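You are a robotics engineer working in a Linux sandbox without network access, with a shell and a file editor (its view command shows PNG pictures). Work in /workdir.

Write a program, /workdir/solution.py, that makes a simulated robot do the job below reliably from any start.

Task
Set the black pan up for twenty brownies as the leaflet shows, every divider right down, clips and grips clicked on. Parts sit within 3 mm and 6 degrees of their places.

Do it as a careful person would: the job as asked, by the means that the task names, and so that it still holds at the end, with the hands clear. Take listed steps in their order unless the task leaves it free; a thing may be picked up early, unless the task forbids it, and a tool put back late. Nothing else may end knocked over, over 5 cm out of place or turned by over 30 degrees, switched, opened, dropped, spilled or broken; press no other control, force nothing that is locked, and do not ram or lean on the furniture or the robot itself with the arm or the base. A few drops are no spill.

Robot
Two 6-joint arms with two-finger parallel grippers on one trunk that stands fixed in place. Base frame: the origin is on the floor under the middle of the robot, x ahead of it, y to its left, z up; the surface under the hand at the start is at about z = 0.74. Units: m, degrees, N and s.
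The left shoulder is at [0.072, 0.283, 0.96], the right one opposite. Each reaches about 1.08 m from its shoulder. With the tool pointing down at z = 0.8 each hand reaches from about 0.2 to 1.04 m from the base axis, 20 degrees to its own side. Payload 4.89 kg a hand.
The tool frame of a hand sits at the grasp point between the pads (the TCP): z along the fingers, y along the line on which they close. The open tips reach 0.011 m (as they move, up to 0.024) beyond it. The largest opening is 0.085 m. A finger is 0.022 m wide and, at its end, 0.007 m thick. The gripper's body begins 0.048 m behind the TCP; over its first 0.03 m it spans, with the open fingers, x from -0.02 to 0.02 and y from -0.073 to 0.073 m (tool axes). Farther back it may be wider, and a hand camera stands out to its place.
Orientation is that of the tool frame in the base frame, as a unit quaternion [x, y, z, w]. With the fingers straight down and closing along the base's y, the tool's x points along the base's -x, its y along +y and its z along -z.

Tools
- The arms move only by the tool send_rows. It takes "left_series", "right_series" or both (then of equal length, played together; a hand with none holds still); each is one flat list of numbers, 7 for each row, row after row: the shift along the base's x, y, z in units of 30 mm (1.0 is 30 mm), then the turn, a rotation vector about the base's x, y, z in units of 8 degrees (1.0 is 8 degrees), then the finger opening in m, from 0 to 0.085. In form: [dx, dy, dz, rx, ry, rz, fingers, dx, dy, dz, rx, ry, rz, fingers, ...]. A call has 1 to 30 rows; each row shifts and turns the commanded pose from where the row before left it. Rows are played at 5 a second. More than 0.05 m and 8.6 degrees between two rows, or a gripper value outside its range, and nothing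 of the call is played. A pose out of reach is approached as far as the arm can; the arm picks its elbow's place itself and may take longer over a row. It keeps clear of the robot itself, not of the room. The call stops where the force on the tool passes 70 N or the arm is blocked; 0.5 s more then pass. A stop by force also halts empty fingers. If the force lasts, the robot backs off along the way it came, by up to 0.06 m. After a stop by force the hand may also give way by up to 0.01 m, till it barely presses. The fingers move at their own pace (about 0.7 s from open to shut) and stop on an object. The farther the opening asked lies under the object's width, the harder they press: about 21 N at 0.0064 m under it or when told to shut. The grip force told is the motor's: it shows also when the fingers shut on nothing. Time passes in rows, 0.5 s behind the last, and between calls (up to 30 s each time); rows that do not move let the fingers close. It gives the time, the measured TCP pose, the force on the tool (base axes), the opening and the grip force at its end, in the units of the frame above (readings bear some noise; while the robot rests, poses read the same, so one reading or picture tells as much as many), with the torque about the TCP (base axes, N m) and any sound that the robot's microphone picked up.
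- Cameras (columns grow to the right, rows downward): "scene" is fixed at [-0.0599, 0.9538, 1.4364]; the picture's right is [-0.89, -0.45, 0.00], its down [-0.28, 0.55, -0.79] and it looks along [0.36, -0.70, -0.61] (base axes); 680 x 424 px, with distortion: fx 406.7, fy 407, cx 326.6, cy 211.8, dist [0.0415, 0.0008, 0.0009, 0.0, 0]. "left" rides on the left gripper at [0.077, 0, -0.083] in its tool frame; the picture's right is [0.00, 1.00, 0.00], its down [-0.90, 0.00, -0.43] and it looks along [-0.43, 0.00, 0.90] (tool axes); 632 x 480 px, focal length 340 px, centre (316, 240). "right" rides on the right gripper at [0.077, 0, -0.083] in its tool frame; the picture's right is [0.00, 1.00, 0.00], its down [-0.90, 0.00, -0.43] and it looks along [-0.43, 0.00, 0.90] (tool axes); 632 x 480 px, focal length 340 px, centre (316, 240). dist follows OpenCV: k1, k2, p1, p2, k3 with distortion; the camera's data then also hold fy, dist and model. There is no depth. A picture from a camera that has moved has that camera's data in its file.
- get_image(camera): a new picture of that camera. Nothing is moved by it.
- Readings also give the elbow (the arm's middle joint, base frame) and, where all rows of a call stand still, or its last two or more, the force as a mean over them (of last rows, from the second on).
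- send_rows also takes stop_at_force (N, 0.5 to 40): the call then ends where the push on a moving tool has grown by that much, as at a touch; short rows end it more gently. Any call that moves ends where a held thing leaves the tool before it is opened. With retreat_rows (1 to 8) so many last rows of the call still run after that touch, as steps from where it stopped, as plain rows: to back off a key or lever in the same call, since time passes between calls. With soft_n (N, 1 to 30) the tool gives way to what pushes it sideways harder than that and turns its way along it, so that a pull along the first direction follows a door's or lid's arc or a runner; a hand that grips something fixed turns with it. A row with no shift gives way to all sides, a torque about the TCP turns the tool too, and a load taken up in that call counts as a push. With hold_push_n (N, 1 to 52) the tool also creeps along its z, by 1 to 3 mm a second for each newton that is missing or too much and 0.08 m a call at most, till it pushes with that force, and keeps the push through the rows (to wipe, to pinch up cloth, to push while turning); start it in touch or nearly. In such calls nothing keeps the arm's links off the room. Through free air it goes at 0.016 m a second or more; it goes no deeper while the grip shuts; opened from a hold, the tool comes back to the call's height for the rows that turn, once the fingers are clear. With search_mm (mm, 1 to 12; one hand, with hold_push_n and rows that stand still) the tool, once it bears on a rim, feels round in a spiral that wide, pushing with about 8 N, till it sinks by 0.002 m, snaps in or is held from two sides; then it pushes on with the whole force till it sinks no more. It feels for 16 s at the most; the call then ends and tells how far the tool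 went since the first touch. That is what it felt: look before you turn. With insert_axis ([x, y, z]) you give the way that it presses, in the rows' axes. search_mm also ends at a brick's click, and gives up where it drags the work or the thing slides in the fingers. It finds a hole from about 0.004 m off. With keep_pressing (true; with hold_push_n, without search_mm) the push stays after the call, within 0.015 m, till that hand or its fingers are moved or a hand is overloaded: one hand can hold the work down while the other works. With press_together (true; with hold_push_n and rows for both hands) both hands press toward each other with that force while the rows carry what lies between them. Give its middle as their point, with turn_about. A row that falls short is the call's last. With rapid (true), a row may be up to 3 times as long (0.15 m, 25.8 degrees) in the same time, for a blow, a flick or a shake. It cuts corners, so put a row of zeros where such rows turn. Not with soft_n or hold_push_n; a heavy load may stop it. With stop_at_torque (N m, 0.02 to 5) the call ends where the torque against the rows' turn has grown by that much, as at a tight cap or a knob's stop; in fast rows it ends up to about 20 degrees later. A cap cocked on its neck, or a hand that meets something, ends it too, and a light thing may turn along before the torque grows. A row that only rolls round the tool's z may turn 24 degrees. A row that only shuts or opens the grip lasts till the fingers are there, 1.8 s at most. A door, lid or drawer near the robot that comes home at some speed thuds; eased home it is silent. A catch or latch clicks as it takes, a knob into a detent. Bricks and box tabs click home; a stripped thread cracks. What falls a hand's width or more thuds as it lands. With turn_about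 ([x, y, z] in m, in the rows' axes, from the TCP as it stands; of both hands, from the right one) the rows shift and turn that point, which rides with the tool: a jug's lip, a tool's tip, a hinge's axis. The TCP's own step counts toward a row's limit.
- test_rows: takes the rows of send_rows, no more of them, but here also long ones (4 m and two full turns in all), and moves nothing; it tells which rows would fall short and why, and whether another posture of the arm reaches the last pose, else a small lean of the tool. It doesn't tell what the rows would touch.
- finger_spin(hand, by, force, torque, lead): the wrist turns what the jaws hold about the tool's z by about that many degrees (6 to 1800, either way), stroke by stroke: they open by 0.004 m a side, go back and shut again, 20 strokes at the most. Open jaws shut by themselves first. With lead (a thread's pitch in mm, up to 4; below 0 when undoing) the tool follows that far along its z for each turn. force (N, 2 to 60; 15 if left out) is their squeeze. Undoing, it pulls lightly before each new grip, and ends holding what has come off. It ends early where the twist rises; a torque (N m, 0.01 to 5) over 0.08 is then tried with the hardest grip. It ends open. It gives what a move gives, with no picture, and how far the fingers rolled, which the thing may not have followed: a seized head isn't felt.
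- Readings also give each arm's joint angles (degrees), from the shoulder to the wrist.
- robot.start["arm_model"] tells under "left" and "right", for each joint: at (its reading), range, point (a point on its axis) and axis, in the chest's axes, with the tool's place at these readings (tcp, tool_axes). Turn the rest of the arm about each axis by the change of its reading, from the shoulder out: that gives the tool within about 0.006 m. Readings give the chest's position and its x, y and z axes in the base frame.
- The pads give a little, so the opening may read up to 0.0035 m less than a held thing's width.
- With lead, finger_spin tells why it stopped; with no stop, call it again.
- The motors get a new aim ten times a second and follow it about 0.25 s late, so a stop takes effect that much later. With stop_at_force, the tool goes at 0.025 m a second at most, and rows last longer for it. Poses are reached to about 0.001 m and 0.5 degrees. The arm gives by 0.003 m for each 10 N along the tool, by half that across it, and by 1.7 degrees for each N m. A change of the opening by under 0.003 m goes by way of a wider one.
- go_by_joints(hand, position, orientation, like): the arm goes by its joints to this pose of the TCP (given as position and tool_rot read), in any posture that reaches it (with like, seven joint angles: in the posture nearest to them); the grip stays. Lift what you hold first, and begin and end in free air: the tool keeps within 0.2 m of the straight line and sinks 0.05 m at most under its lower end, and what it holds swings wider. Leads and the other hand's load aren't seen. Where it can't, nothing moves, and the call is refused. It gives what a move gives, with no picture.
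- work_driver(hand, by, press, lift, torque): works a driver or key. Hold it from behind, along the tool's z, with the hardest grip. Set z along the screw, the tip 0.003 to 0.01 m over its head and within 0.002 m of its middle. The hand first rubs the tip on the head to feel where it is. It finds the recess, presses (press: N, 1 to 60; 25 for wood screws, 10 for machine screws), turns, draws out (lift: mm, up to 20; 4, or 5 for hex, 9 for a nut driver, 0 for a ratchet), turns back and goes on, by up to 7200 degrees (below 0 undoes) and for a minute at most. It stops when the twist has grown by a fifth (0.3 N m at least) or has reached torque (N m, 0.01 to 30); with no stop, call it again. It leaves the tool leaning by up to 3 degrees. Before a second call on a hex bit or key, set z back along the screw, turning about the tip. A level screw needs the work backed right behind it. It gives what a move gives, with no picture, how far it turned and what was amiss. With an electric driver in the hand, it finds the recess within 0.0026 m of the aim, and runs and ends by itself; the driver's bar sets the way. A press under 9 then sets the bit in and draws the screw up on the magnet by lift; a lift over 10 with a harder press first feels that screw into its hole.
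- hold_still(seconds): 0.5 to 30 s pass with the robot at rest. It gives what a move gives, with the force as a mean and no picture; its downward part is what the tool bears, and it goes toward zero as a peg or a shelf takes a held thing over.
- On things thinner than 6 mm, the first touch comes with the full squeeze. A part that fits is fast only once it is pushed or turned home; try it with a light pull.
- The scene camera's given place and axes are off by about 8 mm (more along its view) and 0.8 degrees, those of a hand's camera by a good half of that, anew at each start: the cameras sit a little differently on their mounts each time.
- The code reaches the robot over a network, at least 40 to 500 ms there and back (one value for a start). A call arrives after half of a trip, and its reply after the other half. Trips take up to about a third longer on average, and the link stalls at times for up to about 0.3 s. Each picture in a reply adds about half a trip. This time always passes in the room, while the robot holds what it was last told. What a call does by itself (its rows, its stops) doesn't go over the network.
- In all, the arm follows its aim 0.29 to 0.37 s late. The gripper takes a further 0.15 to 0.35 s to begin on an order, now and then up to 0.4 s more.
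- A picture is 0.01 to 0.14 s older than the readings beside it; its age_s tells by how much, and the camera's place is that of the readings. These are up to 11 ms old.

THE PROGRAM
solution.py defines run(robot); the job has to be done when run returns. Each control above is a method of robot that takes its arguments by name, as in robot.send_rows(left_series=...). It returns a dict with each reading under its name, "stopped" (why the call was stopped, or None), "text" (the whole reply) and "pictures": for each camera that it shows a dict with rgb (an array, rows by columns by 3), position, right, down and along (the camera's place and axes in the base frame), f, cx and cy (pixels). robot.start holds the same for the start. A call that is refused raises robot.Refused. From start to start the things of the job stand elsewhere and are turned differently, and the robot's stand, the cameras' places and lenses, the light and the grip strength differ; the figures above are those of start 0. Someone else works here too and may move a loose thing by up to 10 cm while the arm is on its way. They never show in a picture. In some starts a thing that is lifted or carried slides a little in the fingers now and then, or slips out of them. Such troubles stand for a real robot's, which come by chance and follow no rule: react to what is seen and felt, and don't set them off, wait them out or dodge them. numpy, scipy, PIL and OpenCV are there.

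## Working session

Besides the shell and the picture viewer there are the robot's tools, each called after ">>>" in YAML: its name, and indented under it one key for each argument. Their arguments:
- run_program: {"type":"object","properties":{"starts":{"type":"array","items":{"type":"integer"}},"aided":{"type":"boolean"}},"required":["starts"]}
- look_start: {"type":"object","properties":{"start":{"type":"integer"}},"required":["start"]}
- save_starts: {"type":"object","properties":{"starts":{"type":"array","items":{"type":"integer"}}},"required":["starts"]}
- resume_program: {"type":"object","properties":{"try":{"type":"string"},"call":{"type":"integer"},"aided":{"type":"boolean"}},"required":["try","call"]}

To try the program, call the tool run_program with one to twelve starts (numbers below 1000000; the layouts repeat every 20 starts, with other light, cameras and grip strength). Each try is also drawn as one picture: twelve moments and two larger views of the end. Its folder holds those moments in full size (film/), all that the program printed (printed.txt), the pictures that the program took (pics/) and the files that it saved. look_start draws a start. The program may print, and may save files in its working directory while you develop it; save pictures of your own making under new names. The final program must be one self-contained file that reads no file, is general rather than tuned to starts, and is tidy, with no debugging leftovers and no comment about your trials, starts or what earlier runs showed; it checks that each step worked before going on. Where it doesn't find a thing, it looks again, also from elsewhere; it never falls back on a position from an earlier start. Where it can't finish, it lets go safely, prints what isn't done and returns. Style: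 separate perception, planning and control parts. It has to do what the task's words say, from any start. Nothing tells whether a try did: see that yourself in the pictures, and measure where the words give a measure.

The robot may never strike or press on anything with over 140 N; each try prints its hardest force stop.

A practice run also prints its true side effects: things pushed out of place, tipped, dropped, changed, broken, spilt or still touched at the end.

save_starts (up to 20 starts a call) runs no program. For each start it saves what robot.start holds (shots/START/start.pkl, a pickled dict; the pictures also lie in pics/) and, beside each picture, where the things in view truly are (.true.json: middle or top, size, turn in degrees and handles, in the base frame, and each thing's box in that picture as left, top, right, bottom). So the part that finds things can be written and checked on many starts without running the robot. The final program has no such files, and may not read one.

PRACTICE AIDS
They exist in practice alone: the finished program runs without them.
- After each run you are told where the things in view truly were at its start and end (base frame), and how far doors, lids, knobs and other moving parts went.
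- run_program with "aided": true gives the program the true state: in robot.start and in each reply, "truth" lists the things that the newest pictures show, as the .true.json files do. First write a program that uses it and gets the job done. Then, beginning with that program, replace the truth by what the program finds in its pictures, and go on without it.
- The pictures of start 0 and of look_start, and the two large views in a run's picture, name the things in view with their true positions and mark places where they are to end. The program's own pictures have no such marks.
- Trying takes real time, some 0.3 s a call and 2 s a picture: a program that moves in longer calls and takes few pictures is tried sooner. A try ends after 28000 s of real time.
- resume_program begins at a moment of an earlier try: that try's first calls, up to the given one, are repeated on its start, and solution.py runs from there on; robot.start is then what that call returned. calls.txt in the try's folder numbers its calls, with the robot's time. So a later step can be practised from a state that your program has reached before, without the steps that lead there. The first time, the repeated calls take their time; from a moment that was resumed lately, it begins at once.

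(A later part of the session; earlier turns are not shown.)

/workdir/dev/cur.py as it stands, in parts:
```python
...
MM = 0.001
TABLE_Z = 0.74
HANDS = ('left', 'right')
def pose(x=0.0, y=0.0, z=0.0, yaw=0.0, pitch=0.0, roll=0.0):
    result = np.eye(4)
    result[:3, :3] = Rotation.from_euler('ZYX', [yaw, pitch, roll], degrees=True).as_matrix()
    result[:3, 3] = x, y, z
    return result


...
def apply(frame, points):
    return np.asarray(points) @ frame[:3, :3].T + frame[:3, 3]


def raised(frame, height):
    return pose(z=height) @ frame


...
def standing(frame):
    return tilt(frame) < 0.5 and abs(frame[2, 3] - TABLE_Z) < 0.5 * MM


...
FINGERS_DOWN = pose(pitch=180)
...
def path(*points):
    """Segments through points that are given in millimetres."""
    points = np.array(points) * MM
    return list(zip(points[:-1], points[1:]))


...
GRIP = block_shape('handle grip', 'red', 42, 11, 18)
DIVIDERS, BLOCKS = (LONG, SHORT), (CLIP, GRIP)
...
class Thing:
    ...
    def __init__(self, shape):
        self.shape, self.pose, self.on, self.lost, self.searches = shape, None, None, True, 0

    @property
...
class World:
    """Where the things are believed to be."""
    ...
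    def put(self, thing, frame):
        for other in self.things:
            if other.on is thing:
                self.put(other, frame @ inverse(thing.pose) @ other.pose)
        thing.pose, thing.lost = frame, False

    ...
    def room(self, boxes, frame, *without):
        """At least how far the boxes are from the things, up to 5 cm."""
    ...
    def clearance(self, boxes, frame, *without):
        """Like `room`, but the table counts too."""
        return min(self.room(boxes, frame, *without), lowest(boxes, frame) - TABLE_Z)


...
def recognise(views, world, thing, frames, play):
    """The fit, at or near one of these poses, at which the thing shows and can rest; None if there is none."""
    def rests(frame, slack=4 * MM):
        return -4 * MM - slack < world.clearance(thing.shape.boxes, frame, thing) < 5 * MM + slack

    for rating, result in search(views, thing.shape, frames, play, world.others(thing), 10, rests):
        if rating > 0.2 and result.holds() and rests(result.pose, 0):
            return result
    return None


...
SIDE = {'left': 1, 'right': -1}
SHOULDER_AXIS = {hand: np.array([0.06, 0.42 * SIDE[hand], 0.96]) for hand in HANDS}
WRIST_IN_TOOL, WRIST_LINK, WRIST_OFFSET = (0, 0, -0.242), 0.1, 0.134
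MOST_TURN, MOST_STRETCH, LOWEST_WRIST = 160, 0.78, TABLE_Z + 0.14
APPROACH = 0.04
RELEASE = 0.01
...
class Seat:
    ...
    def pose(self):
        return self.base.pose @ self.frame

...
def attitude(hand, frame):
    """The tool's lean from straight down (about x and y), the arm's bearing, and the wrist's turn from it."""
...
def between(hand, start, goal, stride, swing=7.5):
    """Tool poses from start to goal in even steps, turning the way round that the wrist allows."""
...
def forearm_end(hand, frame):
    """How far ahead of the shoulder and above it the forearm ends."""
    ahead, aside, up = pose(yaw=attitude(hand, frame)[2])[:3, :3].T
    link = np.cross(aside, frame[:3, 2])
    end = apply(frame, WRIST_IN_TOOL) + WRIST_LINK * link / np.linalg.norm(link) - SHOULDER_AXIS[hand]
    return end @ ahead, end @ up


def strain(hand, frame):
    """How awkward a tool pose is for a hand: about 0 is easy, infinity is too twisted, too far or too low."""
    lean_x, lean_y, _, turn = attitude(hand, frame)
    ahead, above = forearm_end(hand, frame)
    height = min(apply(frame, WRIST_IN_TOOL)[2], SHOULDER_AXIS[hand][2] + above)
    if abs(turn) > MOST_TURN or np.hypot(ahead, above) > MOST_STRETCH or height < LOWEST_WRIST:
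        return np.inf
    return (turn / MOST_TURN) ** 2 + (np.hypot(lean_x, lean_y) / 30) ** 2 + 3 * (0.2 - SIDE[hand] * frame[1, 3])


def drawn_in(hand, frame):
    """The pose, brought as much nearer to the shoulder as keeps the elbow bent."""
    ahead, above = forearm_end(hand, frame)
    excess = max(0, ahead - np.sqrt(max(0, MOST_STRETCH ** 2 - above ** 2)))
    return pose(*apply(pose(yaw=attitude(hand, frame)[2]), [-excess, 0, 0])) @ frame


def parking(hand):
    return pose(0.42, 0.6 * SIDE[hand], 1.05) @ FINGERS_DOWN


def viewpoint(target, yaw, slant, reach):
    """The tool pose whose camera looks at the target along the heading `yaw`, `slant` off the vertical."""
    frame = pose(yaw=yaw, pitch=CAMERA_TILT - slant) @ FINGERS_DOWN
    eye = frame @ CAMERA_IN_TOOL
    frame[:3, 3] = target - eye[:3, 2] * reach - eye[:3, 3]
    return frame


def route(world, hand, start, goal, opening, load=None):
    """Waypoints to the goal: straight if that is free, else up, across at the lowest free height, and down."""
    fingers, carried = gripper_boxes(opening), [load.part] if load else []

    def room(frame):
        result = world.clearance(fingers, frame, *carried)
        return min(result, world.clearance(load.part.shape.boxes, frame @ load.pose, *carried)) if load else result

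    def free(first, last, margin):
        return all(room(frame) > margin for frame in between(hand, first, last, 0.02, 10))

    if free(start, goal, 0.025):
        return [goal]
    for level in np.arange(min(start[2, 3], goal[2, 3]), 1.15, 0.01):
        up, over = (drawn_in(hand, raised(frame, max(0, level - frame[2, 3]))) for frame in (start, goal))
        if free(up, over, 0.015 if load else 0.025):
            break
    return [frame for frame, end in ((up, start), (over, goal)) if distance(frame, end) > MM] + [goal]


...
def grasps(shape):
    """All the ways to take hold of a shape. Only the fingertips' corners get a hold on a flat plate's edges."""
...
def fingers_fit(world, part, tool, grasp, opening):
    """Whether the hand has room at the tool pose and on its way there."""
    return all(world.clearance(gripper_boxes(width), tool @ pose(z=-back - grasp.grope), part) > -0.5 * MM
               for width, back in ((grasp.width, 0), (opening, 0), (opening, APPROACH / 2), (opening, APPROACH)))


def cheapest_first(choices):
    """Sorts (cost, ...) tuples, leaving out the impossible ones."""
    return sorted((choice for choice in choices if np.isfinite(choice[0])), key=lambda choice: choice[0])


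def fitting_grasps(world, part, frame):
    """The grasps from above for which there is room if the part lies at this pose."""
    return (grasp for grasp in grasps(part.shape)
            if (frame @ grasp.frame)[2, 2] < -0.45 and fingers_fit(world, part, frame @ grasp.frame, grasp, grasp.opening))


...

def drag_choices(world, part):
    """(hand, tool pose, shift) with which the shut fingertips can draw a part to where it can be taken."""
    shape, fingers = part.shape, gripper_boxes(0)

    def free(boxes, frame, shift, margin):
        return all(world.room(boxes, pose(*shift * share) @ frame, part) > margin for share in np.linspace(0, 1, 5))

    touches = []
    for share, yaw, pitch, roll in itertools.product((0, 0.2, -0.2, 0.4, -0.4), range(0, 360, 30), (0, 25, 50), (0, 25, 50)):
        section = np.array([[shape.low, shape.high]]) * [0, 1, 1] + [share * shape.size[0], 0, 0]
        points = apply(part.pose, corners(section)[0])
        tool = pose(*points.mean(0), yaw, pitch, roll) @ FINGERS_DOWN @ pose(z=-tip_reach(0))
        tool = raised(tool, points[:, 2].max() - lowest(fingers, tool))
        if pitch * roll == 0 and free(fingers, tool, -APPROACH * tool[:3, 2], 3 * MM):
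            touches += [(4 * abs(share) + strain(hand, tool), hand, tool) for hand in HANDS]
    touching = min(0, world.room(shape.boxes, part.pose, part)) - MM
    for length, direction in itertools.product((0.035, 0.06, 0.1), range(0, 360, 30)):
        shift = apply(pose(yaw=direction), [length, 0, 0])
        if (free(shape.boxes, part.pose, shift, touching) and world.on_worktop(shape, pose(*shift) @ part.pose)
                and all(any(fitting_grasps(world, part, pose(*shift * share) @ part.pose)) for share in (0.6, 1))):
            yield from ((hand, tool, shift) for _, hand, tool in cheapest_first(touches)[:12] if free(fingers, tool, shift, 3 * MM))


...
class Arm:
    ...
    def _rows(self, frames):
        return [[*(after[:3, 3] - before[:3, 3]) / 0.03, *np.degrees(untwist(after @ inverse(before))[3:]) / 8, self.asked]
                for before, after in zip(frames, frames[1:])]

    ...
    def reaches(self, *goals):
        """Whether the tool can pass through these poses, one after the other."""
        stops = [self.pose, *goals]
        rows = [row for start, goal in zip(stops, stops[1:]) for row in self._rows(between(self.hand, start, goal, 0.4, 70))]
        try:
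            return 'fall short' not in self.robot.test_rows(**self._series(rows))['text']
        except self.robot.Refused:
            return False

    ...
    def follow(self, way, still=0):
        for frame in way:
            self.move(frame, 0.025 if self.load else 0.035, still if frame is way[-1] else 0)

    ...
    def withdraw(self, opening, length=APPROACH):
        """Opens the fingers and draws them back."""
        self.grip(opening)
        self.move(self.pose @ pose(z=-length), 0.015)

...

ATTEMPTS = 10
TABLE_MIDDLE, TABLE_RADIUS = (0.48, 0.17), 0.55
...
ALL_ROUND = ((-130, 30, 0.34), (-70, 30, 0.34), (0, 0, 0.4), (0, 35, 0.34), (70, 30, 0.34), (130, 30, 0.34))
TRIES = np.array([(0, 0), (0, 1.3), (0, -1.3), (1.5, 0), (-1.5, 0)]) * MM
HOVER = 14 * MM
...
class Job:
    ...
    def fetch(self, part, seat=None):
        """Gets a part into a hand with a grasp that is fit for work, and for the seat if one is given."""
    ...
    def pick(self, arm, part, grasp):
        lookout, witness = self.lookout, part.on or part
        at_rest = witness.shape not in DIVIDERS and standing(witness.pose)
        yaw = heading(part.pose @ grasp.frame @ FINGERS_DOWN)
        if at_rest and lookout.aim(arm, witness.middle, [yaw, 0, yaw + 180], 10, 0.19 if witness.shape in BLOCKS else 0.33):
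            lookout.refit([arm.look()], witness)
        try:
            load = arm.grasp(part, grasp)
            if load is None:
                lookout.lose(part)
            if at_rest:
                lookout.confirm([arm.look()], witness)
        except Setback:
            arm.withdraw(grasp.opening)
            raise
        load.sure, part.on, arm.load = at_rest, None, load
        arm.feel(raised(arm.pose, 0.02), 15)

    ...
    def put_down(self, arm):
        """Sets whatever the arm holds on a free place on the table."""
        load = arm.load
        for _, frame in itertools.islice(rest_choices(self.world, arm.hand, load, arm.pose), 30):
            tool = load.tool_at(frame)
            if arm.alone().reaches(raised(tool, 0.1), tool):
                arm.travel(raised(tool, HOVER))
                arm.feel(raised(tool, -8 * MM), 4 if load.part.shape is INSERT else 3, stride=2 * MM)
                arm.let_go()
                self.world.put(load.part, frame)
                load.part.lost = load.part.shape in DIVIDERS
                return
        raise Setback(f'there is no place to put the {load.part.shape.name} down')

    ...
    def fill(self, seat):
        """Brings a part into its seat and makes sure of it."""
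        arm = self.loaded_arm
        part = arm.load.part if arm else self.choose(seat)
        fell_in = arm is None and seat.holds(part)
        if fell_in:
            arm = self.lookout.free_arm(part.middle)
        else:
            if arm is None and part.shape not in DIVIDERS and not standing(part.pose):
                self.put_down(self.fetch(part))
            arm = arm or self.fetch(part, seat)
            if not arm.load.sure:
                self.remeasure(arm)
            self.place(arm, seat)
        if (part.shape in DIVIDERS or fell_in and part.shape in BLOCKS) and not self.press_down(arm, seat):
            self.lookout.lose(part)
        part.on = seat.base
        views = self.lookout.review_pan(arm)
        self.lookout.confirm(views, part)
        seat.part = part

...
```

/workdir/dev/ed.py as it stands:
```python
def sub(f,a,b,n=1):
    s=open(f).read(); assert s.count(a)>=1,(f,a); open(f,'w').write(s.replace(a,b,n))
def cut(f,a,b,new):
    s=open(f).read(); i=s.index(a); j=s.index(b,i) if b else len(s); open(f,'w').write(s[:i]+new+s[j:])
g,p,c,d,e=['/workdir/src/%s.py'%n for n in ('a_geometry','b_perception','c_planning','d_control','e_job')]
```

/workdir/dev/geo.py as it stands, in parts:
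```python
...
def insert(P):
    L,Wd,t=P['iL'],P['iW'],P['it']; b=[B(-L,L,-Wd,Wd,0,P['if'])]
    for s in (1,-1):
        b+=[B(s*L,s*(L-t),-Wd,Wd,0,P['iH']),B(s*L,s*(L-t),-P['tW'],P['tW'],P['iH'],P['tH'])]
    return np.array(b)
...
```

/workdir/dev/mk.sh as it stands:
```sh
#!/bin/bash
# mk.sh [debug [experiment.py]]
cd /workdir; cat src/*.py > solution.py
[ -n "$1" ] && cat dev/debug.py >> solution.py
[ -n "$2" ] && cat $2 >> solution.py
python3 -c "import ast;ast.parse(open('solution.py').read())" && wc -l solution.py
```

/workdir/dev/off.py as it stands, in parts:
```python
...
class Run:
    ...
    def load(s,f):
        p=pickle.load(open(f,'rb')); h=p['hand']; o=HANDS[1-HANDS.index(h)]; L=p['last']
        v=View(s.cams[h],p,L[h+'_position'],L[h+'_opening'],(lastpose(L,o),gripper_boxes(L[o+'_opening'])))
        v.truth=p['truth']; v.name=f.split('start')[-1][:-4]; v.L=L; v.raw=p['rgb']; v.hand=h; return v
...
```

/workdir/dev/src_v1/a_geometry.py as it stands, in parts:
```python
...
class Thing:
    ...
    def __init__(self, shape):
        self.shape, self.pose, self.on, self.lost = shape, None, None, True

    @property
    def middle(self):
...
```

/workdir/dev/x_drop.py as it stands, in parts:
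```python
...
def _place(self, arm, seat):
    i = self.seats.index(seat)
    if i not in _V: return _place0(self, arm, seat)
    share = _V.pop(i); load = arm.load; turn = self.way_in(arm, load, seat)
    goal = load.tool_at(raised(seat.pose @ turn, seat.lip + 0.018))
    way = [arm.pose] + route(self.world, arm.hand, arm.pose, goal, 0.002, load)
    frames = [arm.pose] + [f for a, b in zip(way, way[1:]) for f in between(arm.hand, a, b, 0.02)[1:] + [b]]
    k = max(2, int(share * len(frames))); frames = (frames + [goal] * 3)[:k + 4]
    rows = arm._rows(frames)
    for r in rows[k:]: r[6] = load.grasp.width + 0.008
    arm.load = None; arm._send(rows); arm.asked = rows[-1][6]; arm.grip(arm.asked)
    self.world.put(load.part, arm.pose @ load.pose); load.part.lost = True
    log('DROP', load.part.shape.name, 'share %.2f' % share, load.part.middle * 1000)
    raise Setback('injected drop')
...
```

View /workdir/dev/v.png

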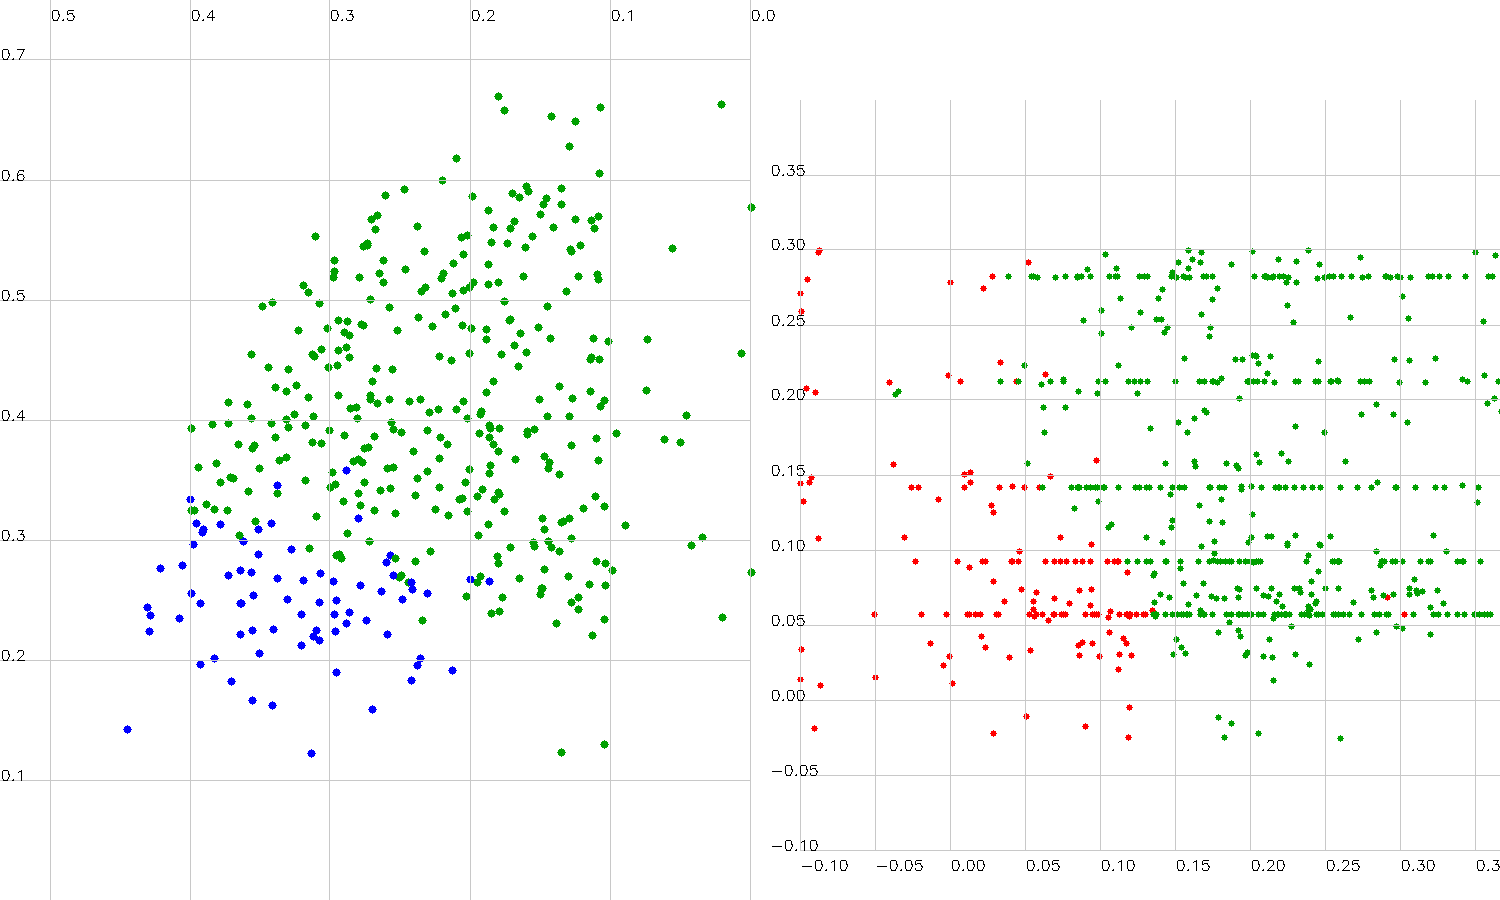

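```bash
cd /workdir; python3 - <<'E'
import sys,pickle,re,collections; sys.path.insert(0,'dev')
from cur import *
np.set_printoptions(precision=3,suppress=True,linewidth=200)
out=pickle.load(open('runs/028_start2/inner.pkl','rb'))
D=np.array([(*forearm_end('left',g),'fall short' in t,g[0,3]) for g,t in out]); D=D[(D[:,3]>0.21)]
for c,k in [(0.16,0.42),(0.165,0.42),(0.165,0.5),(0.17,0.5),(0.175,0.5),(0.17,0.6)]:
    m=D[:,0]-(c-k*D[:,1]); f=D[:,2]>0
    print(c,k,'fail margins',np.sort(m[f])[-6:],'ok margins',np.sort(m[~f])[:8])
out=pickle.load(open('runs/029_start2/inner.pkl','rb'))
for name,P in (('wrist',WRIST_IN_TOOL),('mid',(0,0,-0.15))):
  for ctr in [(0.06,0.42),(0.16,0.33),(0.1,0.36)]:
    D=np.array([(np.linalg.norm(apply(g,P)[:2]-ctr),'fall short' in t) for g,t in out]); f=D[:,1]>0
    print(name,ctr,np.sort(D[f,0])[-8:],np.sort(D[~f,0])[:8])
P=pose(0.29,0.354,TABLE_Z,74)
for g in grasps(GRIP):
    if g.fit_for_work and g.opening>0.035:
        t=P@g.frame; a,u=forearm_end('left',t); m=a-(0.16-0.42*u)
        if m>-0.01 and np.isfinite(strain('left',t)): print(g.frame[:3,3],attitude('left',t),'%.3f'%m,g.cost)
E
```

```text
0.16 0.42 fail margins [-0.006 -0.006 -0.005 -0.     0.005  0.015] ok margins [-0.111 -0.108 -0.042 -0.039 -0.037 -0.026 -0.023 -0.022]
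0.165 0.42 fail margins [-0.011 -0.011 -0.01  -0.005 -0.     0.01 ] ok margins [-0.116 -0.113 -0.047 -0.044 -0.042 -0.031 -0.028 -0.027]
0.165 0.5 fail margins [-0.004 -0.     0.004  0.007  0.013  0.033] ok margins [-0.099 -0.096 -0.035 -0.032 -0.025 -0.018 -0.014 -0.013]
0.17 0.5 fail margins [-0.009 -0.005 -0.001  0.002  0.008  0.028] ok margins [-0.104 -0.101 -0.04  -0.037 -0.03  -0.023 -0.019 -0.018]
0.175 0.5 fail margins [-0.014 -0.01  -0.006 -0.003  0.003  0.023] ok margins [-0.109 -0.106 -0.045 -0.042 -0.035 -0.028 -0.024 -0.023]
0.17 0.6 fail margins [0.001 0.017 0.023 0.024 0.027 0.057] ok margins [-0.084 -0.081 -0.024 -0.023 -0.01  -0.009 -0.004 -0.003]
wrist (0.06, 0.42) [0.273 0.274 0.28  0.294 0.297 0.302 0.311 0.326] [0.25  0.254 0.256 0.259 0.259 0.261 0.264 0.265]
wrist (0.16, 0.33) [0.16  0.166 0.167 0.168 0.178 0.185 0.187 0.203] [0.121 0.13  0.132 0.134 0.134 0.135 0.136 0.137]
wrist (0.1, 0.36) [0.215 0.217 0.231 0.232 0.237 0.24  0.246 0.268] [0.183 0.197 0.198 0.198 0.2   0.201 0.202 0.203]
mid (0.06, 0.42) [0.272 0.272 0.273 0.278 0.287 0.294 0.302 0.311] [0.245 0.25  0.256 0.259 0.26  0.266 0.266 0.268]
mid (0.16, 0.33) [0.154 0.155 0.16  0.16  0.165 0.168 0.178 0.182] [0.117 0.132 0.134 0.135 0.136 0.137 0.148 0.15 ]
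mid (0.1, 0.36) [0.211 0.212 0.214 0.215 0.231 0.232 0.24  0.24 ] [0.184 0.198 0.198 0.201 0.202 0.203 0.204 0.217]
[0.012 0.    0.029] [-28.838   8.269  42.339  31.661] 0.015 0.5
[ 0.012 -0.     0.029] [ -28.838    8.269   42.339 -148.339] 0.015 0.5
[0.02  0.    0.024] [-57.676  16.538  51.674  22.326] 0.095 1.0
[-0.02   0.     0.024] [ 57.676 -16.538 -36.058 -69.942] 0.048 1.0
[0.029 0.    0.029] [-28.838   8.269  44.355  29.645] 0.026 2.9000000000000004
[ 0.029 -0.     0.029] [ -28.838    8.269   44.355 -150.355] 0.026 2.9000000000000004
[0.037 0.    0.024] [-57.676  16.538  52.824  21.176] 0.108 3.4000000000000004
[-0.004  0.     0.024] [ 57.676 -16.538 -32.989 -73.011] 0.030 3.4000000000000004
[-0.005  0.     0.029] [-28.838   8.269  40.113  33.887] 0.005 2.9000000000000004
[-0.029  0.     0.029] [ 28.838  -8.269 -19.67  -86.33 ] -0.002 2.9000000000000004
[-0.029  0.     0.029] [ 28.838  -8.269 -19.67   93.67 ] -0.002 2.9000000000000004
[-0.005 -0.     0.029] [ -28.838    8.269   40.113 -146.113] 0.005 2.9000000000000004
[0.004 0.    0.024] [-57.676  16.538  50.411  23.589] 0.082 3.4000000000000004
[-0.037  0.     0.024] [ 57.676 -16.538 -38.946 -67.054] 0.066 3.4000000000000004
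[0.037 0.    0.029] [-28.838   8.269  45.29   28.71 ] 0.031 4.1
[ 0.037 -0.     0.029] [ -28.838    8.269   45.29  -151.29 ] 0.031 4.1
[0.046 0.    0.024] [-57.676  16.538  53.361  20.639] 0.115 4.6
[0.005 0.    0.024] [ 57.676 -16.538 -31.385 -74.615] 0.020 4.6
[-0.013  0.     0.029] [-28.838   8.269  38.915  35.085] 0.001 4.1
[-0.037  0.     0.029] [ 28.838  -8.269 -21.581 -84.419] 0.004 4.1
[-0.037  0.     0.029] [ 28.838  -8.269 -21.581  95.581] 0.004 4.1
[-0.013 -0.     0.029] [ -28.838    8.269   38.915 -144.915] 0.001 4.1
[-0.005  0.     0.024] [-57.676  16.538  49.733  24.267] 0.076 4.6
[-0.046  0.     0.024] [ 57.676 -16.538 -40.325 -65.675] 0.075 4.6
[0.04  0.    0.029] [-14.419   4.135  38.138  35.862] -0.008 5.050000000000001
[ 0.04  -0.     0.029] [ -14.419    4.135   38.138 -144.138] -0.008 5.050000000000001
[0.045 0.    0.029] [-28.838   8.269  46.18   27.82 ] 0.037 5.300000000000001
[ 0.045 -0.     0.029] [ -28.838    8.269   46.18  -152.18 ] 0.037 5.300000000000001
[0.054 0.    0.024] [-57.676  16.538  53.875  20.125] 0.122 5.800000000000001
[0.013 0.    0.024] [ 57.676 -16.538 -29.733 -76.267] 0.011 5.800000000000001
[-0.022  0.     0.029] [-28.838   8.269  37.659  36.341] -0.004 5.300000000000001
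[-0.045  0.     0.029] [ 28.838  -8.269 -23.448 -82.552] 0.010 5.300000000000001
[-0.045  0.     0.029] [ 28.838  -8.269 -23.448  97.448] 0.010 5.300000000000001
[-0.022 -0.     0.029] [ -28.838    8.269   37.659 -143.659] -0.004 5.300000000000001
[-0.013  0.     0.024] [-57.676  16.538  49.022  24.978] 0.069 5.800000000000001
[-0.054  0.     0.024] [ 57.676 -16.538 -41.661 -64.339] 0.084 5.800000000000001
```

```bash
cd /workdir; python3 - <<'E'
exec(open('/workdir/dev/ed.py').read())
sub(c,"MOST_TURN, MOST_STRETCH, LOWEST_WRIST = 160, 0.78, TABLE_Z + 0.14\n","MOST_TURN, MOST_STRETCH, LOWEST_WRIST, OFF_OTHER_SHOULDER = 160, 0.78, TABLE_Z + 0.14, 0.31\n")
cut(c,"def strain(hand, frame):","def parking(hand):",'''def overreach(hand, frame, margin=0.0):
    """How far the forearm ends beyond the reach of a bent elbow; below zero, how much too near the shoulder."""
    ahead, above = forearm_end(hand, frame)
    return ahead - np.clip(ahead, 0.16 - 0.42 * above + margin, np.sqrt(max(0, MOST_STRETCH ** 2 - above ** 2)))


def within_reach(hand, frame, margin=0.0):
    """The pose, shifted toward the shoulder or away from it as far as the arm needs."""
    return pose(*apply(pose(yaw=attitude(hand, frame)[2]), [-overreach(hand, frame, margin), 0, 0])) @ frame


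def strain(hand, frame):
    """How awkward a tool pose is for a hand: about 0 is easy, infinity is impossible."""
    lean_x, lean_y, _, turn = attitude(hand, frame)
    wrist = apply(frame, WRIST_IN_TOOL)
    height = min(wrist[2], SHOULDER_AXIS[hand][2] + forearm_end(hand, frame)[1])
    crowded = np.linalg.norm(wrist[:2] - SHOULDER_AXIS[hand][:2] * [1, -1]) < OFF_OTHER_SHOULDER
    if abs(turn) > MOST_TURN or overreach(hand, frame, 5 * MM) or height < LOWEST_WRIST or crowded:
        return np.inf
    return (turn / MOST_TURN) ** 2 + (np.hypot(lean_x, lean_y) / 30) ** 2 + 3 * (0.2 - SIDE[hand] * frame[1, 3])


def legs(hand, stops):
    """(start, goal) of the straight moves through the stops, bent outward where they would crowd the shoulder."""
    frames = stops[:1]
    for start, goal in zip(stops, stops[1:]):
        frames += [within_reach(hand, frame, 0.025) for frame in between(hand, start, goal, 0.09, 30)[1:-1]
                   if overreach(hand, frame, 0.01) < 0] + [goal]
    return list(zip(frames, frames[1:]))


''')
sub(c,"return all(room(frame) > margin for frame in between(hand, first, last, 0.02, 10))","return all(room(frame) > margin for leg in legs(hand, [first, last]) for frame in between(hand, *leg, 0.02, 10))")
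sub(c,"drawn_in(hand, raised(","within_reach(hand, raised(")
cut(c,"def fitting_grasps(","def drag_choices(",'''def possible_picks(world, part, frame):
    """(cost, hand, grasp) for each way in which the part can be taken from above if it lies at this pose."""
    for grasp in grasps(part.shape):
        tool = frame @ grasp.frame
        if tool[2, 2] < -0.45 and fingers_fit(world, part, tool, grasp, grasp.opening):
            cost = grasp.cost + 0.5 * part.failed_grasps.count(grasp)
            yield from cheapest_first((cost + strain(hand, tool), hand, grasp) for hand in HANDS)


def pick_choices(world, part):
    return cheapest_first(possible_picks(world, part, part.pose))


''')
sub(c,"any(fitting_grasps(world, part,","any(possible_picks(world, part,")
sub(g,"        self.shape, self.pose, self.on, self.lost, self.searches = shape, None, None, True, 0\n","        self.shape, self.pose, self.on, self.lost = shape, None, None, True\n        self.searches, self.failed_grasps = 0, []\n")
sub(d,'''        stops = [self.pose, *goals]
        rows = [row for start, goal in zip(stops, stops[1:]) for row in self._rows(between(self.hand, start, goal, 0.4, 70))]
''','''        rows = [row for leg in legs(self.hand, [self.pose, *goals]) for row in self._rows(between(self.hand, *leg, 0.4, 70))]
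''')
sub(d,"        for frame in way:\n","        for _, frame in legs(self.hand, [self.pose, *way]):\n")
sub(e,"ATTEMPTS = 10","ATTEMPTS = 12")
sub(e,"(1.5, 0), (-1.5, 0)])","(1.5, 0), (-1.5, 0), (0, 2.6), (0, -2.6)])")
sub(e,'''        except Setback:
            arm.withdraw(grasp.opening)
''','''        except Setback:
            part.failed_grasps.append(grasp)
            arm.withdraw(grasp.opening)
''')
sub(e,"                load.part.lost = load.part.shape in DIVIDERS\n","                load.part.lost = True\n")
sub(e,'''            if arm is None and part.shape not in DIVIDERS and not standing(part.pose):
                self.put_down(self.fetch(part))
            arm = arm or self.fetch(part, seat)
''','''            arm = arm or self.fetch(part, seat if part.shape in DIVIDERS or standing(part.pose) else None)
''')
sub(p,"        return -4 * MM - slack < world.clearance(thing.shape.boxes, frame, thing) < 5 * MM + slack\n",
"        overlap = 9 * MM if thing.shape in BLOCKS else 4 * MM\n        return -overlap - slack < world.clearance(thing.shape.boxes, frame, thing) < 5 * MM + slack\n")
sub(p,'''at which the thing shows and can rest; None if there is none."""''','''at which the thing shows and can rest; None if there is none.

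    A clip or a grip may overlap what it rests on by the depth of its groove.
    """''')
E
cat src/*.py > dev/cur.py; python3 - <<'E'
import sys,time; sys.path.insert(0,'/workdir/dev')
from cur import *
np.set_printoptions(precision=3,suppress=True,linewidth=200)
w=World(); w.put(w.pan,pose(.467,.15,TABLE_Z,-95))
grip=[t for t in w.things if t.shape is GRIP][0]
for P in (pose(0.29,0.354,TABLE_Z,74),pose(0.25,0.4,TABLE_Z,90),pose(0.25,0.4,TABLE_Z,0),pose(0.25,0.3,TABLE_Z,60)):
    w.put(grip,P); t=time.time(); ch=pick_choices(w,grip); print(len(ch),time.time()-t)
    for c,h,g in ch[:3]: print('  ',round(c,2),h,g.frame[:3,3],attitude(h,P@g.frame))
a=viewpoint(np.array([.29,.354,.75]),74,10,.19); b=pose(0.29,0.354,TABLE_Z,74)@grasps(GRIP)[0].frame
for s,e in legs('left',[parking('left'),pose(.24,.17,.86)@FINGERS_DOWN]): print(e[:3,3],forearm_end('left',e))
print(strain('left',parking('left')))
E
```

```text
52 1.3147823810577393
   1.04 left [0.012 0.    0.029] [-28.838   8.269  42.339  31.661]
   1.86 left [ 0.012 -0.     0.029] [ -28.838    8.269   42.339 -148.339]
   3.04 left [0.012 0.    0.029] [-28.838   8.269  42.339  31.661]
26 0.8339359760284424
   4.35 left [0.02  0.    0.024] [-60.      0.     76.101  13.899]
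   4.61 left [-0.02   0.     0.024] [ 60.     -0.    -27.499 -62.501]
   6.35 left [0.02  0.    0.024] [-60.      0.     76.101  13.899]
52 0.9266242980957031
   0.92 left [0.012 0.    0.029] [  0.     30.     20.933 -20.933]
   1.89 left [ 0.012 -0.     0.029] [  0.     30.     20.933 159.067]
   2.32 left [0.023 0.    0.029] [  0.     15.     24.865 -24.865]
40 0.8898518085479736
   3.56 left [0.029 0.    0.029] [-25.981  15.     32.443  27.557]
   4.43 left [ 0.029 -0.     0.029] [ -25.981   15.      32.443 -152.443]
   4.66 left [0.02  0.    0.024] [-51.962  30.     39.718  20.282]
[0.24 0.17 0.86] (np.float64(0.17738781516137286), np.float64(0.1419999999999999))
-1.1173024172245247
```

```bash
cd /workdir; dev/mk.sh d
```

```text
1775 solution.py
```

>>> run_program:
  starts: [22,30,31,32,33,34]
  aided: true

```text
start 22: the program ran to its end; ended at 651 s after 406 calls; force stops 0; side effects: none; picture: runs/030_start22/film.png
truly, at the start (base frame, m): square-cornered baking pan middle [0.467, 0.15, 0.768], turned -95.0 degrees; lifting insert middle [0.464, 0.493, 0.78], turned 80.0 degrees; long divider middle [0.465, -0.218, 0.768], turned -111.0 degrees; long divider middle [0.495, -0.23, 0.768], turned -111.0 degrees; long divider middle [0.526, -0.242, 0.768], turned -111.0 degrees; short divider middle [0.341, -0.171, 0.768], turned -111.0 degrees; short divider middle [0.372, -0.183, 0.768], turned -111.0 degrees; short divider middle [0.403, -0.194, 0.768], turned -111.0 degrees; short divider middle [0.434, -0.206, 0.768], turned -111.0 degrees; rim clip middle [0.263, 0.217, 0.748], turned -179.0 degrees; handle grip middle [0.29, 0.354, 0.749], turned -16.0 degrees; rim clip middle [0.245, 0.165, 0.748], turned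 -18.0 degrees; handle grip middle [0.259, 0.043, 0.749], turned 160.0 degrees; strip holder middle [0.434, -0.206, 0.751], turned -111.0 degrees; leaflet middle [0.732, 0.064, 0.873], turned -82.0 degrees
truly, at the end (base frame, m): square-cornered baking pan middle [0.467, 0.15, 0.768], turned -95.0 degrees; lifting insert middle [0.468, 0.152, 0.787], turned 85.0 degrees; long divider middle [0.422, 0.157, 0.77], turned -95.0 degrees; long divider middle [0.468, 0.153, 0.77], turned -95.0 degrees; long divider middle [0.514, 0.147, 0.77], turned -95.0 degrees; short divider middle [0.466, 0.129, 0.77], turned 174.0 degrees; short divider middle [0.461, 0.083, 0.77], turned 174.0 degrees; short divider middle [0.47, 0.175, 0.77], turned 174.0 degrees; short divider middle [0.475, 0.221, 0.77], turned 174.0 degrees; rim clip middle [0.371, 0.159, 0.799], turned 85.0 degrees; handle grip middle [0.481, 0.302, 0.797], turned -95.0 degrees; rim clip middle [0.562, 0.142, 0.799], turned -95.0 degrees; handle grip middle [0.452, -0.001, 0.797], turned -95.0 degrees
The pan is set up.

start 30: the program ran to its end; ended at 1566 s after 520 calls; force stops 0; side effects: none; picture: runs/030_start30/film.png
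truly, at the start (base frame, m): square-cornered baking pan middle [0.497, 0.207, 0.768], turned -91.0 degrees; lifting insert middle [0.484, 0.579, 0.78], turned -170.0 degrees; long divider middle [0.615, -0.153, 0.768], turned -83.0 degrees; long divider middle [0.648, -0.149, 0.768], turned -83.0 degrees; long divider middle [0.681, -0.145, 0.768], turned -83.0 degrees; short divider middle [0.484, -0.168, 0.768], turned -83.0 degrees; short divider middle [0.517, -0.164, 0.768], turned -83.0 degrees; short divider middle [0.55, -0.16, 0.768], turned -83.0 degrees; short divider middle [0.582, -0.157, 0.768], turned -83.0 degrees; rim clip middle [0.354, 0.266, 0.748], turned -110.0 degrees; handle grip middle [0.431, 0.423, 0.749], turned 96.0 degrees; rim clip middle [0.309, 0.162, 0.748], turned -17.0 degrees; handle grip middle [0.369, -0.059, 0.749], turned 143.0 degrees; leaflet middle [0.737, 0.237, 0.873], turned -87.0 degrees; strip holder middle [0.582, -0.157, 0.751], turned -83.0 degrees
truly, at the end (base frame, m): square-cornered baking pan middle [0.45, 0.47, 0.768], turned -92.0 degrees; lifting insert middle [0.468, 0.708, 0.788], turned -22.0 degrees; long divider middle [0.615, -0.153, 0.768], turned -83.0 degrees; long divider middle [0.648, -0.149, 0.768], turned -83.0 degrees; long divider middle [0.681, -0.145, 0.768], turned -83.0 degrees; short divider middle [0.484, -0.168, 0.768], turned -83.0 degrees; short divider middle [0.517, -0.164, 0.768], turned -83.0 degrees; short divider middle [0.55, -0.16, 0.768], turned -83.0 degrees; short divider middle [0.582, -0.157, 0.768], turned -83.0 degrees; rim clip middle [0.348, 0.269, 0.748], turned -92.0 degrees; handle grip middle [0.407, 0.61, 0.749], turned 88.0 degrees; rim clip middle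 [0.309, 0.162, 0.748], turned -17.0 degrees; handle grip middle [0.369, -0.059, 0.749], turned 143.0 degrees
Setback: the insert does not go in
Setback: the insert slipped out of the fingers
Setback: the insert is nowhere to be seen
Setback: the insert is nowhere to be seen
Setback: the insert is nowhere to be seen
Setback: the left hand fell short of its goal
Setback: the left hand fell short of its goal
Setback: the insert is nowhere to be seen
Setback: the insert is nowhere to be seen
Setback: the insert is nowhere to be seen
Setback: the left hand fell short of its goal
Setback: the insert is nowhere to be seen
Not done: insert, long divider, long divider, long divider, short divider, short divider, short divider, short divider, rim clip, rim clip, handle grip, handle grip

start 31: the program ran to its end; ended at 790 s after 442 calls; force stops 0; side effects: none; picture: runs/030_start31/film.png
truly, at the start (base frame, m): square-cornered baking pan middle [0.508, 0.161, 0.768], turned -89.0 degrees; lifting insert middle [0.445, 0.518, 0.78], turned -84.0 degrees; long divider middle [0.552, -0.143, 0.768], turned -97.0 degrees; long divider middle [0.585, -0.147, 0.768], turned -97.0 degrees; long divider middle [0.618, -0.151, 0.768], turned -97.0 degrees; short divider middle [0.421, -0.127, 0.768], turned -97.0 degrees; short divider middle [0.454, -0.131, 0.768], turned -97.0 degrees; short divider middle [0.486, -0.135, 0.768], turned -97.0 degrees; short divider middle [0.519, -0.139, 0.768], turned -97.0 degrees; rim clip middle [0.339, 0.252, 0.748], turned 160.0 degrees; handle grip middle [0.313, 0.342, 0.749], turned 85.0 degrees; rim clip middle [0.333, 0.155, 0.748], turned 64.0 degrees; handle grip middle [0.347, -0.108, 0.749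], turned 12.0 degrees; strip holder middle [0.519, -0.139, 0.751], turned -97.0 degrees; leaflet middle [0.773, 0.089, 0.873], turned -87.0 degrees
truly, at the end (base frame, m): square-cornered baking pan middle [0.508, 0.161, 0.768], turned -89.0 degrees; lifting insert middle [0.508, 0.162, 0.787], turned -89.0 degrees; long divider middle [0.462, 0.161, 0.77], turned -89.0 degrees; long divider middle [0.508, 0.161, 0.77], turned -89.0 degrees; long divider middle [0.553, 0.162, 0.77], turned -89.0 degrees; short divider middle [0.507, 0.185, 0.77], turned -179.0 degrees; short divider middle [0.508, 0.139, 0.77], turned -179.0 degrees; short divider middle [0.509, 0.093, 0.77], turned -179.0 degrees; short divider middle [0.507, 0.23, 0.77], turned -179.0 degrees; rim clip middle [0.604, 0.162, 0.799], turned 91.0 degrees; handle grip middle [0.506, 0.313, 0.797], turned 91.0 degrees; rim clip middle [0.412, 0.159, 0.799], turned 91.0 degrees; handle grip middle [0.51, 0.008, 0.797], turned -89.0 degrees
Setback: the insert is not where it was
The pan is set up.

start 32: the program ran to its end; ended at 733 s after 412 calls; force stops 0; side effects: none; picture: runs/030_start32/film.png
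truly, at the start (base frame, m): square-cornered baking pan middle [0.561, 0.126, 0.768], turned -88.0 degrees; lifting insert middle [0.63, 0.59, 0.78], turned 130.0 degrees; long divider middle [0.607, -0.202, 0.768], turned -80.0 degrees; long divider middle [0.639, -0.196, 0.768], turned -80.0 degrees; long divider middle [0.672, -0.19, 0.768], turned -80.0 degrees; short divider middle [0.477, -0.225, 0.768], turned -80.0 degrees; short divider middle [0.509, -0.219, 0.768], turned -80.0 degrees; short divider middle [0.542, -0.213, 0.768], turned -80.0 degrees; short divider middle [0.574, -0.207, 0.768], turned -80.0 degrees; rim clip middle [0.406, 0.196, 0.748], turned -89.0 degrees; handle grip middle [0.387, 0.349, 0.749], turned -124.0 degrees; rim clip middle [0.376, 0.038, 0.748], turned 6.0 degrees; handle grip middle [0.361, -0.089, 0.749], turned 171.0 degrees; strip holder middle [0.574, -0.207, 0.751], turned -80.0 degrees; leaflet middle [0.81, 0.185, 0.873], turned -94.0 degrees
truly, at the end (base frame, m): square-cornered baking pan middle [0.561, 0.126, 0.768], turned -88.0 degrees; lifting insert middle [0.561, 0.125, 0.787], turned 92.0 degrees; long divider middle [0.515, 0.124, 0.77], turned -88.0 degrees; long divider middle [0.561, 0.125, 0.77], turned -88.0 degrees; long divider middle [0.607, 0.126, 0.77], turned -88.0 degrees; short divider middle [0.56, 0.194, 0.77], turned 1.0 degrees; short divider middle [0.561, 0.148, 0.77], turned 1.0 degrees; short divider middle [0.562, 0.101, 0.77], turned 1.0 degrees; short divider middle [0.564, 0.056, 0.77], turned 2.0 degrees; rim clip middle [0.465, 0.123, 0.799], turned -88.0 degrees; handle grip middle [0.556, 0.278, 0.797], turned -88.0 degrees; rim clip middle [0.656, 0.129, 0.799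], turned -88.0 degrees; handle grip middle [0.565, -0.027, 0.797], turned 92.0 degrees
The pan is set up.

start 33: the program ran to its end; ended at 757 s after 434 calls; force stops 0; side effects: none; picture: runs/030_start33/film.png
truly, at the start (base frame, m): square-cornered baking pan middle [0.516, 0.05, 0.768], turned -91.0 degrees; lifting insert middle [0.458, 0.436, 0.78], turned -17.0 degrees; long divider middle [0.566, -0.251, 0.768], turned -93.0 degrees; long divider middle [0.599, -0.253, 0.768], turned -93.0 degrees; long divider middle [0.632, -0.255, 0.768], turned -93.0 degrees; short divider middle [0.434, -0.243, 0.768], turned -93.0 degrees; short divider middle [0.467, -0.245, 0.768], turned -93.0 degrees; short divider middle [0.5, -0.247, 0.768], turned -93.0 degrees; short divider middle [0.533, -0.249, 0.768], turned -93.0 degrees; rim clip middle [0.342, 0.073, 0.748], turned 40.0 degrees; handle grip middle [0.342, 0.167, 0.749], turned -19.0 degrees; rim clip middle [0.323, -0.036, 0.748], turned -35.0 degrees; handle grip middle [0.306, -0.183, 0.749], turned 145.0 degrees; strip holder middle [0.533, -0.249, 0.751], turned -93.0 degrees; leaflet middle [0.784, 0.136, 0.873], turned -92.0 degrees
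truly, at the end (base frame, m): square-cornered baking pan middle [0.516, 0.05, 0.768], turned -91.0 degrees; lifting insert middle [0.517, 0.051, 0.787], turned -91.0 degrees; long divider middle [0.47, 0.052, 0.77], turned -91.0 degrees; long divider middle [0.517, 0.051, 0.77], turned -91.0 degrees; long divider middle [0.563, 0.05, 0.77], turned -91.0 degrees; short divider middle [0.517, 0.12, 0.77], turned 179.0 degrees; short divider middle [0.516, 0.028, 0.77], turned 179.0 degrees; short divider middle [0.515, -0.018, 0.77], turned 179.0 degrees; short divider middle [0.517, 0.074, 0.77], turned 179.0 degrees; rim clip middle [0.42, 0.051, 0.799], turned 89.0 degrees; handle grip middle [0.518, 0.202, 0.797], turned 90.0 degrees; rim clip middle [0.612, 0.048, 0.799], turned 89.0 degrees; handle grip middle [0.513, -0.103, 0.797], turned 89.0 degrees
The pan is set up.

start 34: the program ran to its end; ended at 676 s after 405 calls; force stops 0; side effects: none; picture: runs/030_start34/film.png
truly, at the start (base frame, m): square-cornered baking pan middle [0.493, 0.145, 0.768], turned -86.0 degrees; lifting insert middle [0.486, 0.429, 0.78], turned 2.0 degrees; long divider middle [0.495, -0.277, 0.768], turned -115.0 degrees; long divider middle [0.525, -0.291, 0.768], turned -115.0 degrees; long divider middle [0.555, -0.305, 0.768], turned -115.0 degrees; short divider middle [0.375, -0.222, 0.768], turned -115.0 degrees; short divider middle [0.405, -0.236, 0.768], turned -115.0 degrees; short divider middle [0.435, -0.25, 0.768], turned -115.0 degrees; short divider middle [0.465, -0.264, 0.768], turned -115.0 degrees; rim clip middle [0.327, 0.143, 0.748], turned 143.0 degrees; handle grip middle [0.328, 0.243, 0.749], turned 20.0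 degrees; rim clip middle [0.316, 0.013, 0.748], turned -14.0 degrees; handle grip middle [0.311, -0.085, 0.749], turned -87.0 degrees; strip holder middle [0.465, -0.264, 0.751], turned -115.0 degrees; leaflet middle [0.794, 0.083, 0.873], turned -91.0 degrees
truly, at the end (base frame, m): square-cornered baking pan middle [0.493, 0.145, 0.768], turned -86.0 degrees; lifting insert middle [0.491, 0.147, 0.787], turned -86.0 degrees; long divider middle [0.537, 0.15, 0.77], turned -86.0 degrees; long divider middle [0.491, 0.147, 0.77], turned -86.0 degrees; long divider middle [0.445, 0.143, 0.77], turned -86.0 degrees; short divider middle [0.486, 0.215, 0.77], turned -176.0 degrees; short divider middle [0.49, 0.17, 0.77], turned -176.0 degrees; short divider middle [0.493, 0.124, 0.77], turned -176.0 degrees; short divider middle [0.496, 0.078, 0.77], turned -176.0 degrees; rim clip middle [0.397, 0.138, 0.799], turned 94.0 degrees; handle grip middle [0.481, 0.297, 0.797], turned 94.0 degrees; rim clip middle [0.588, 0.152, 0.799], turned -86.0 degrees; handle grip middle [0.504, -0.007, 0.797], turned -86.0 degrees
The pan is set up.
```

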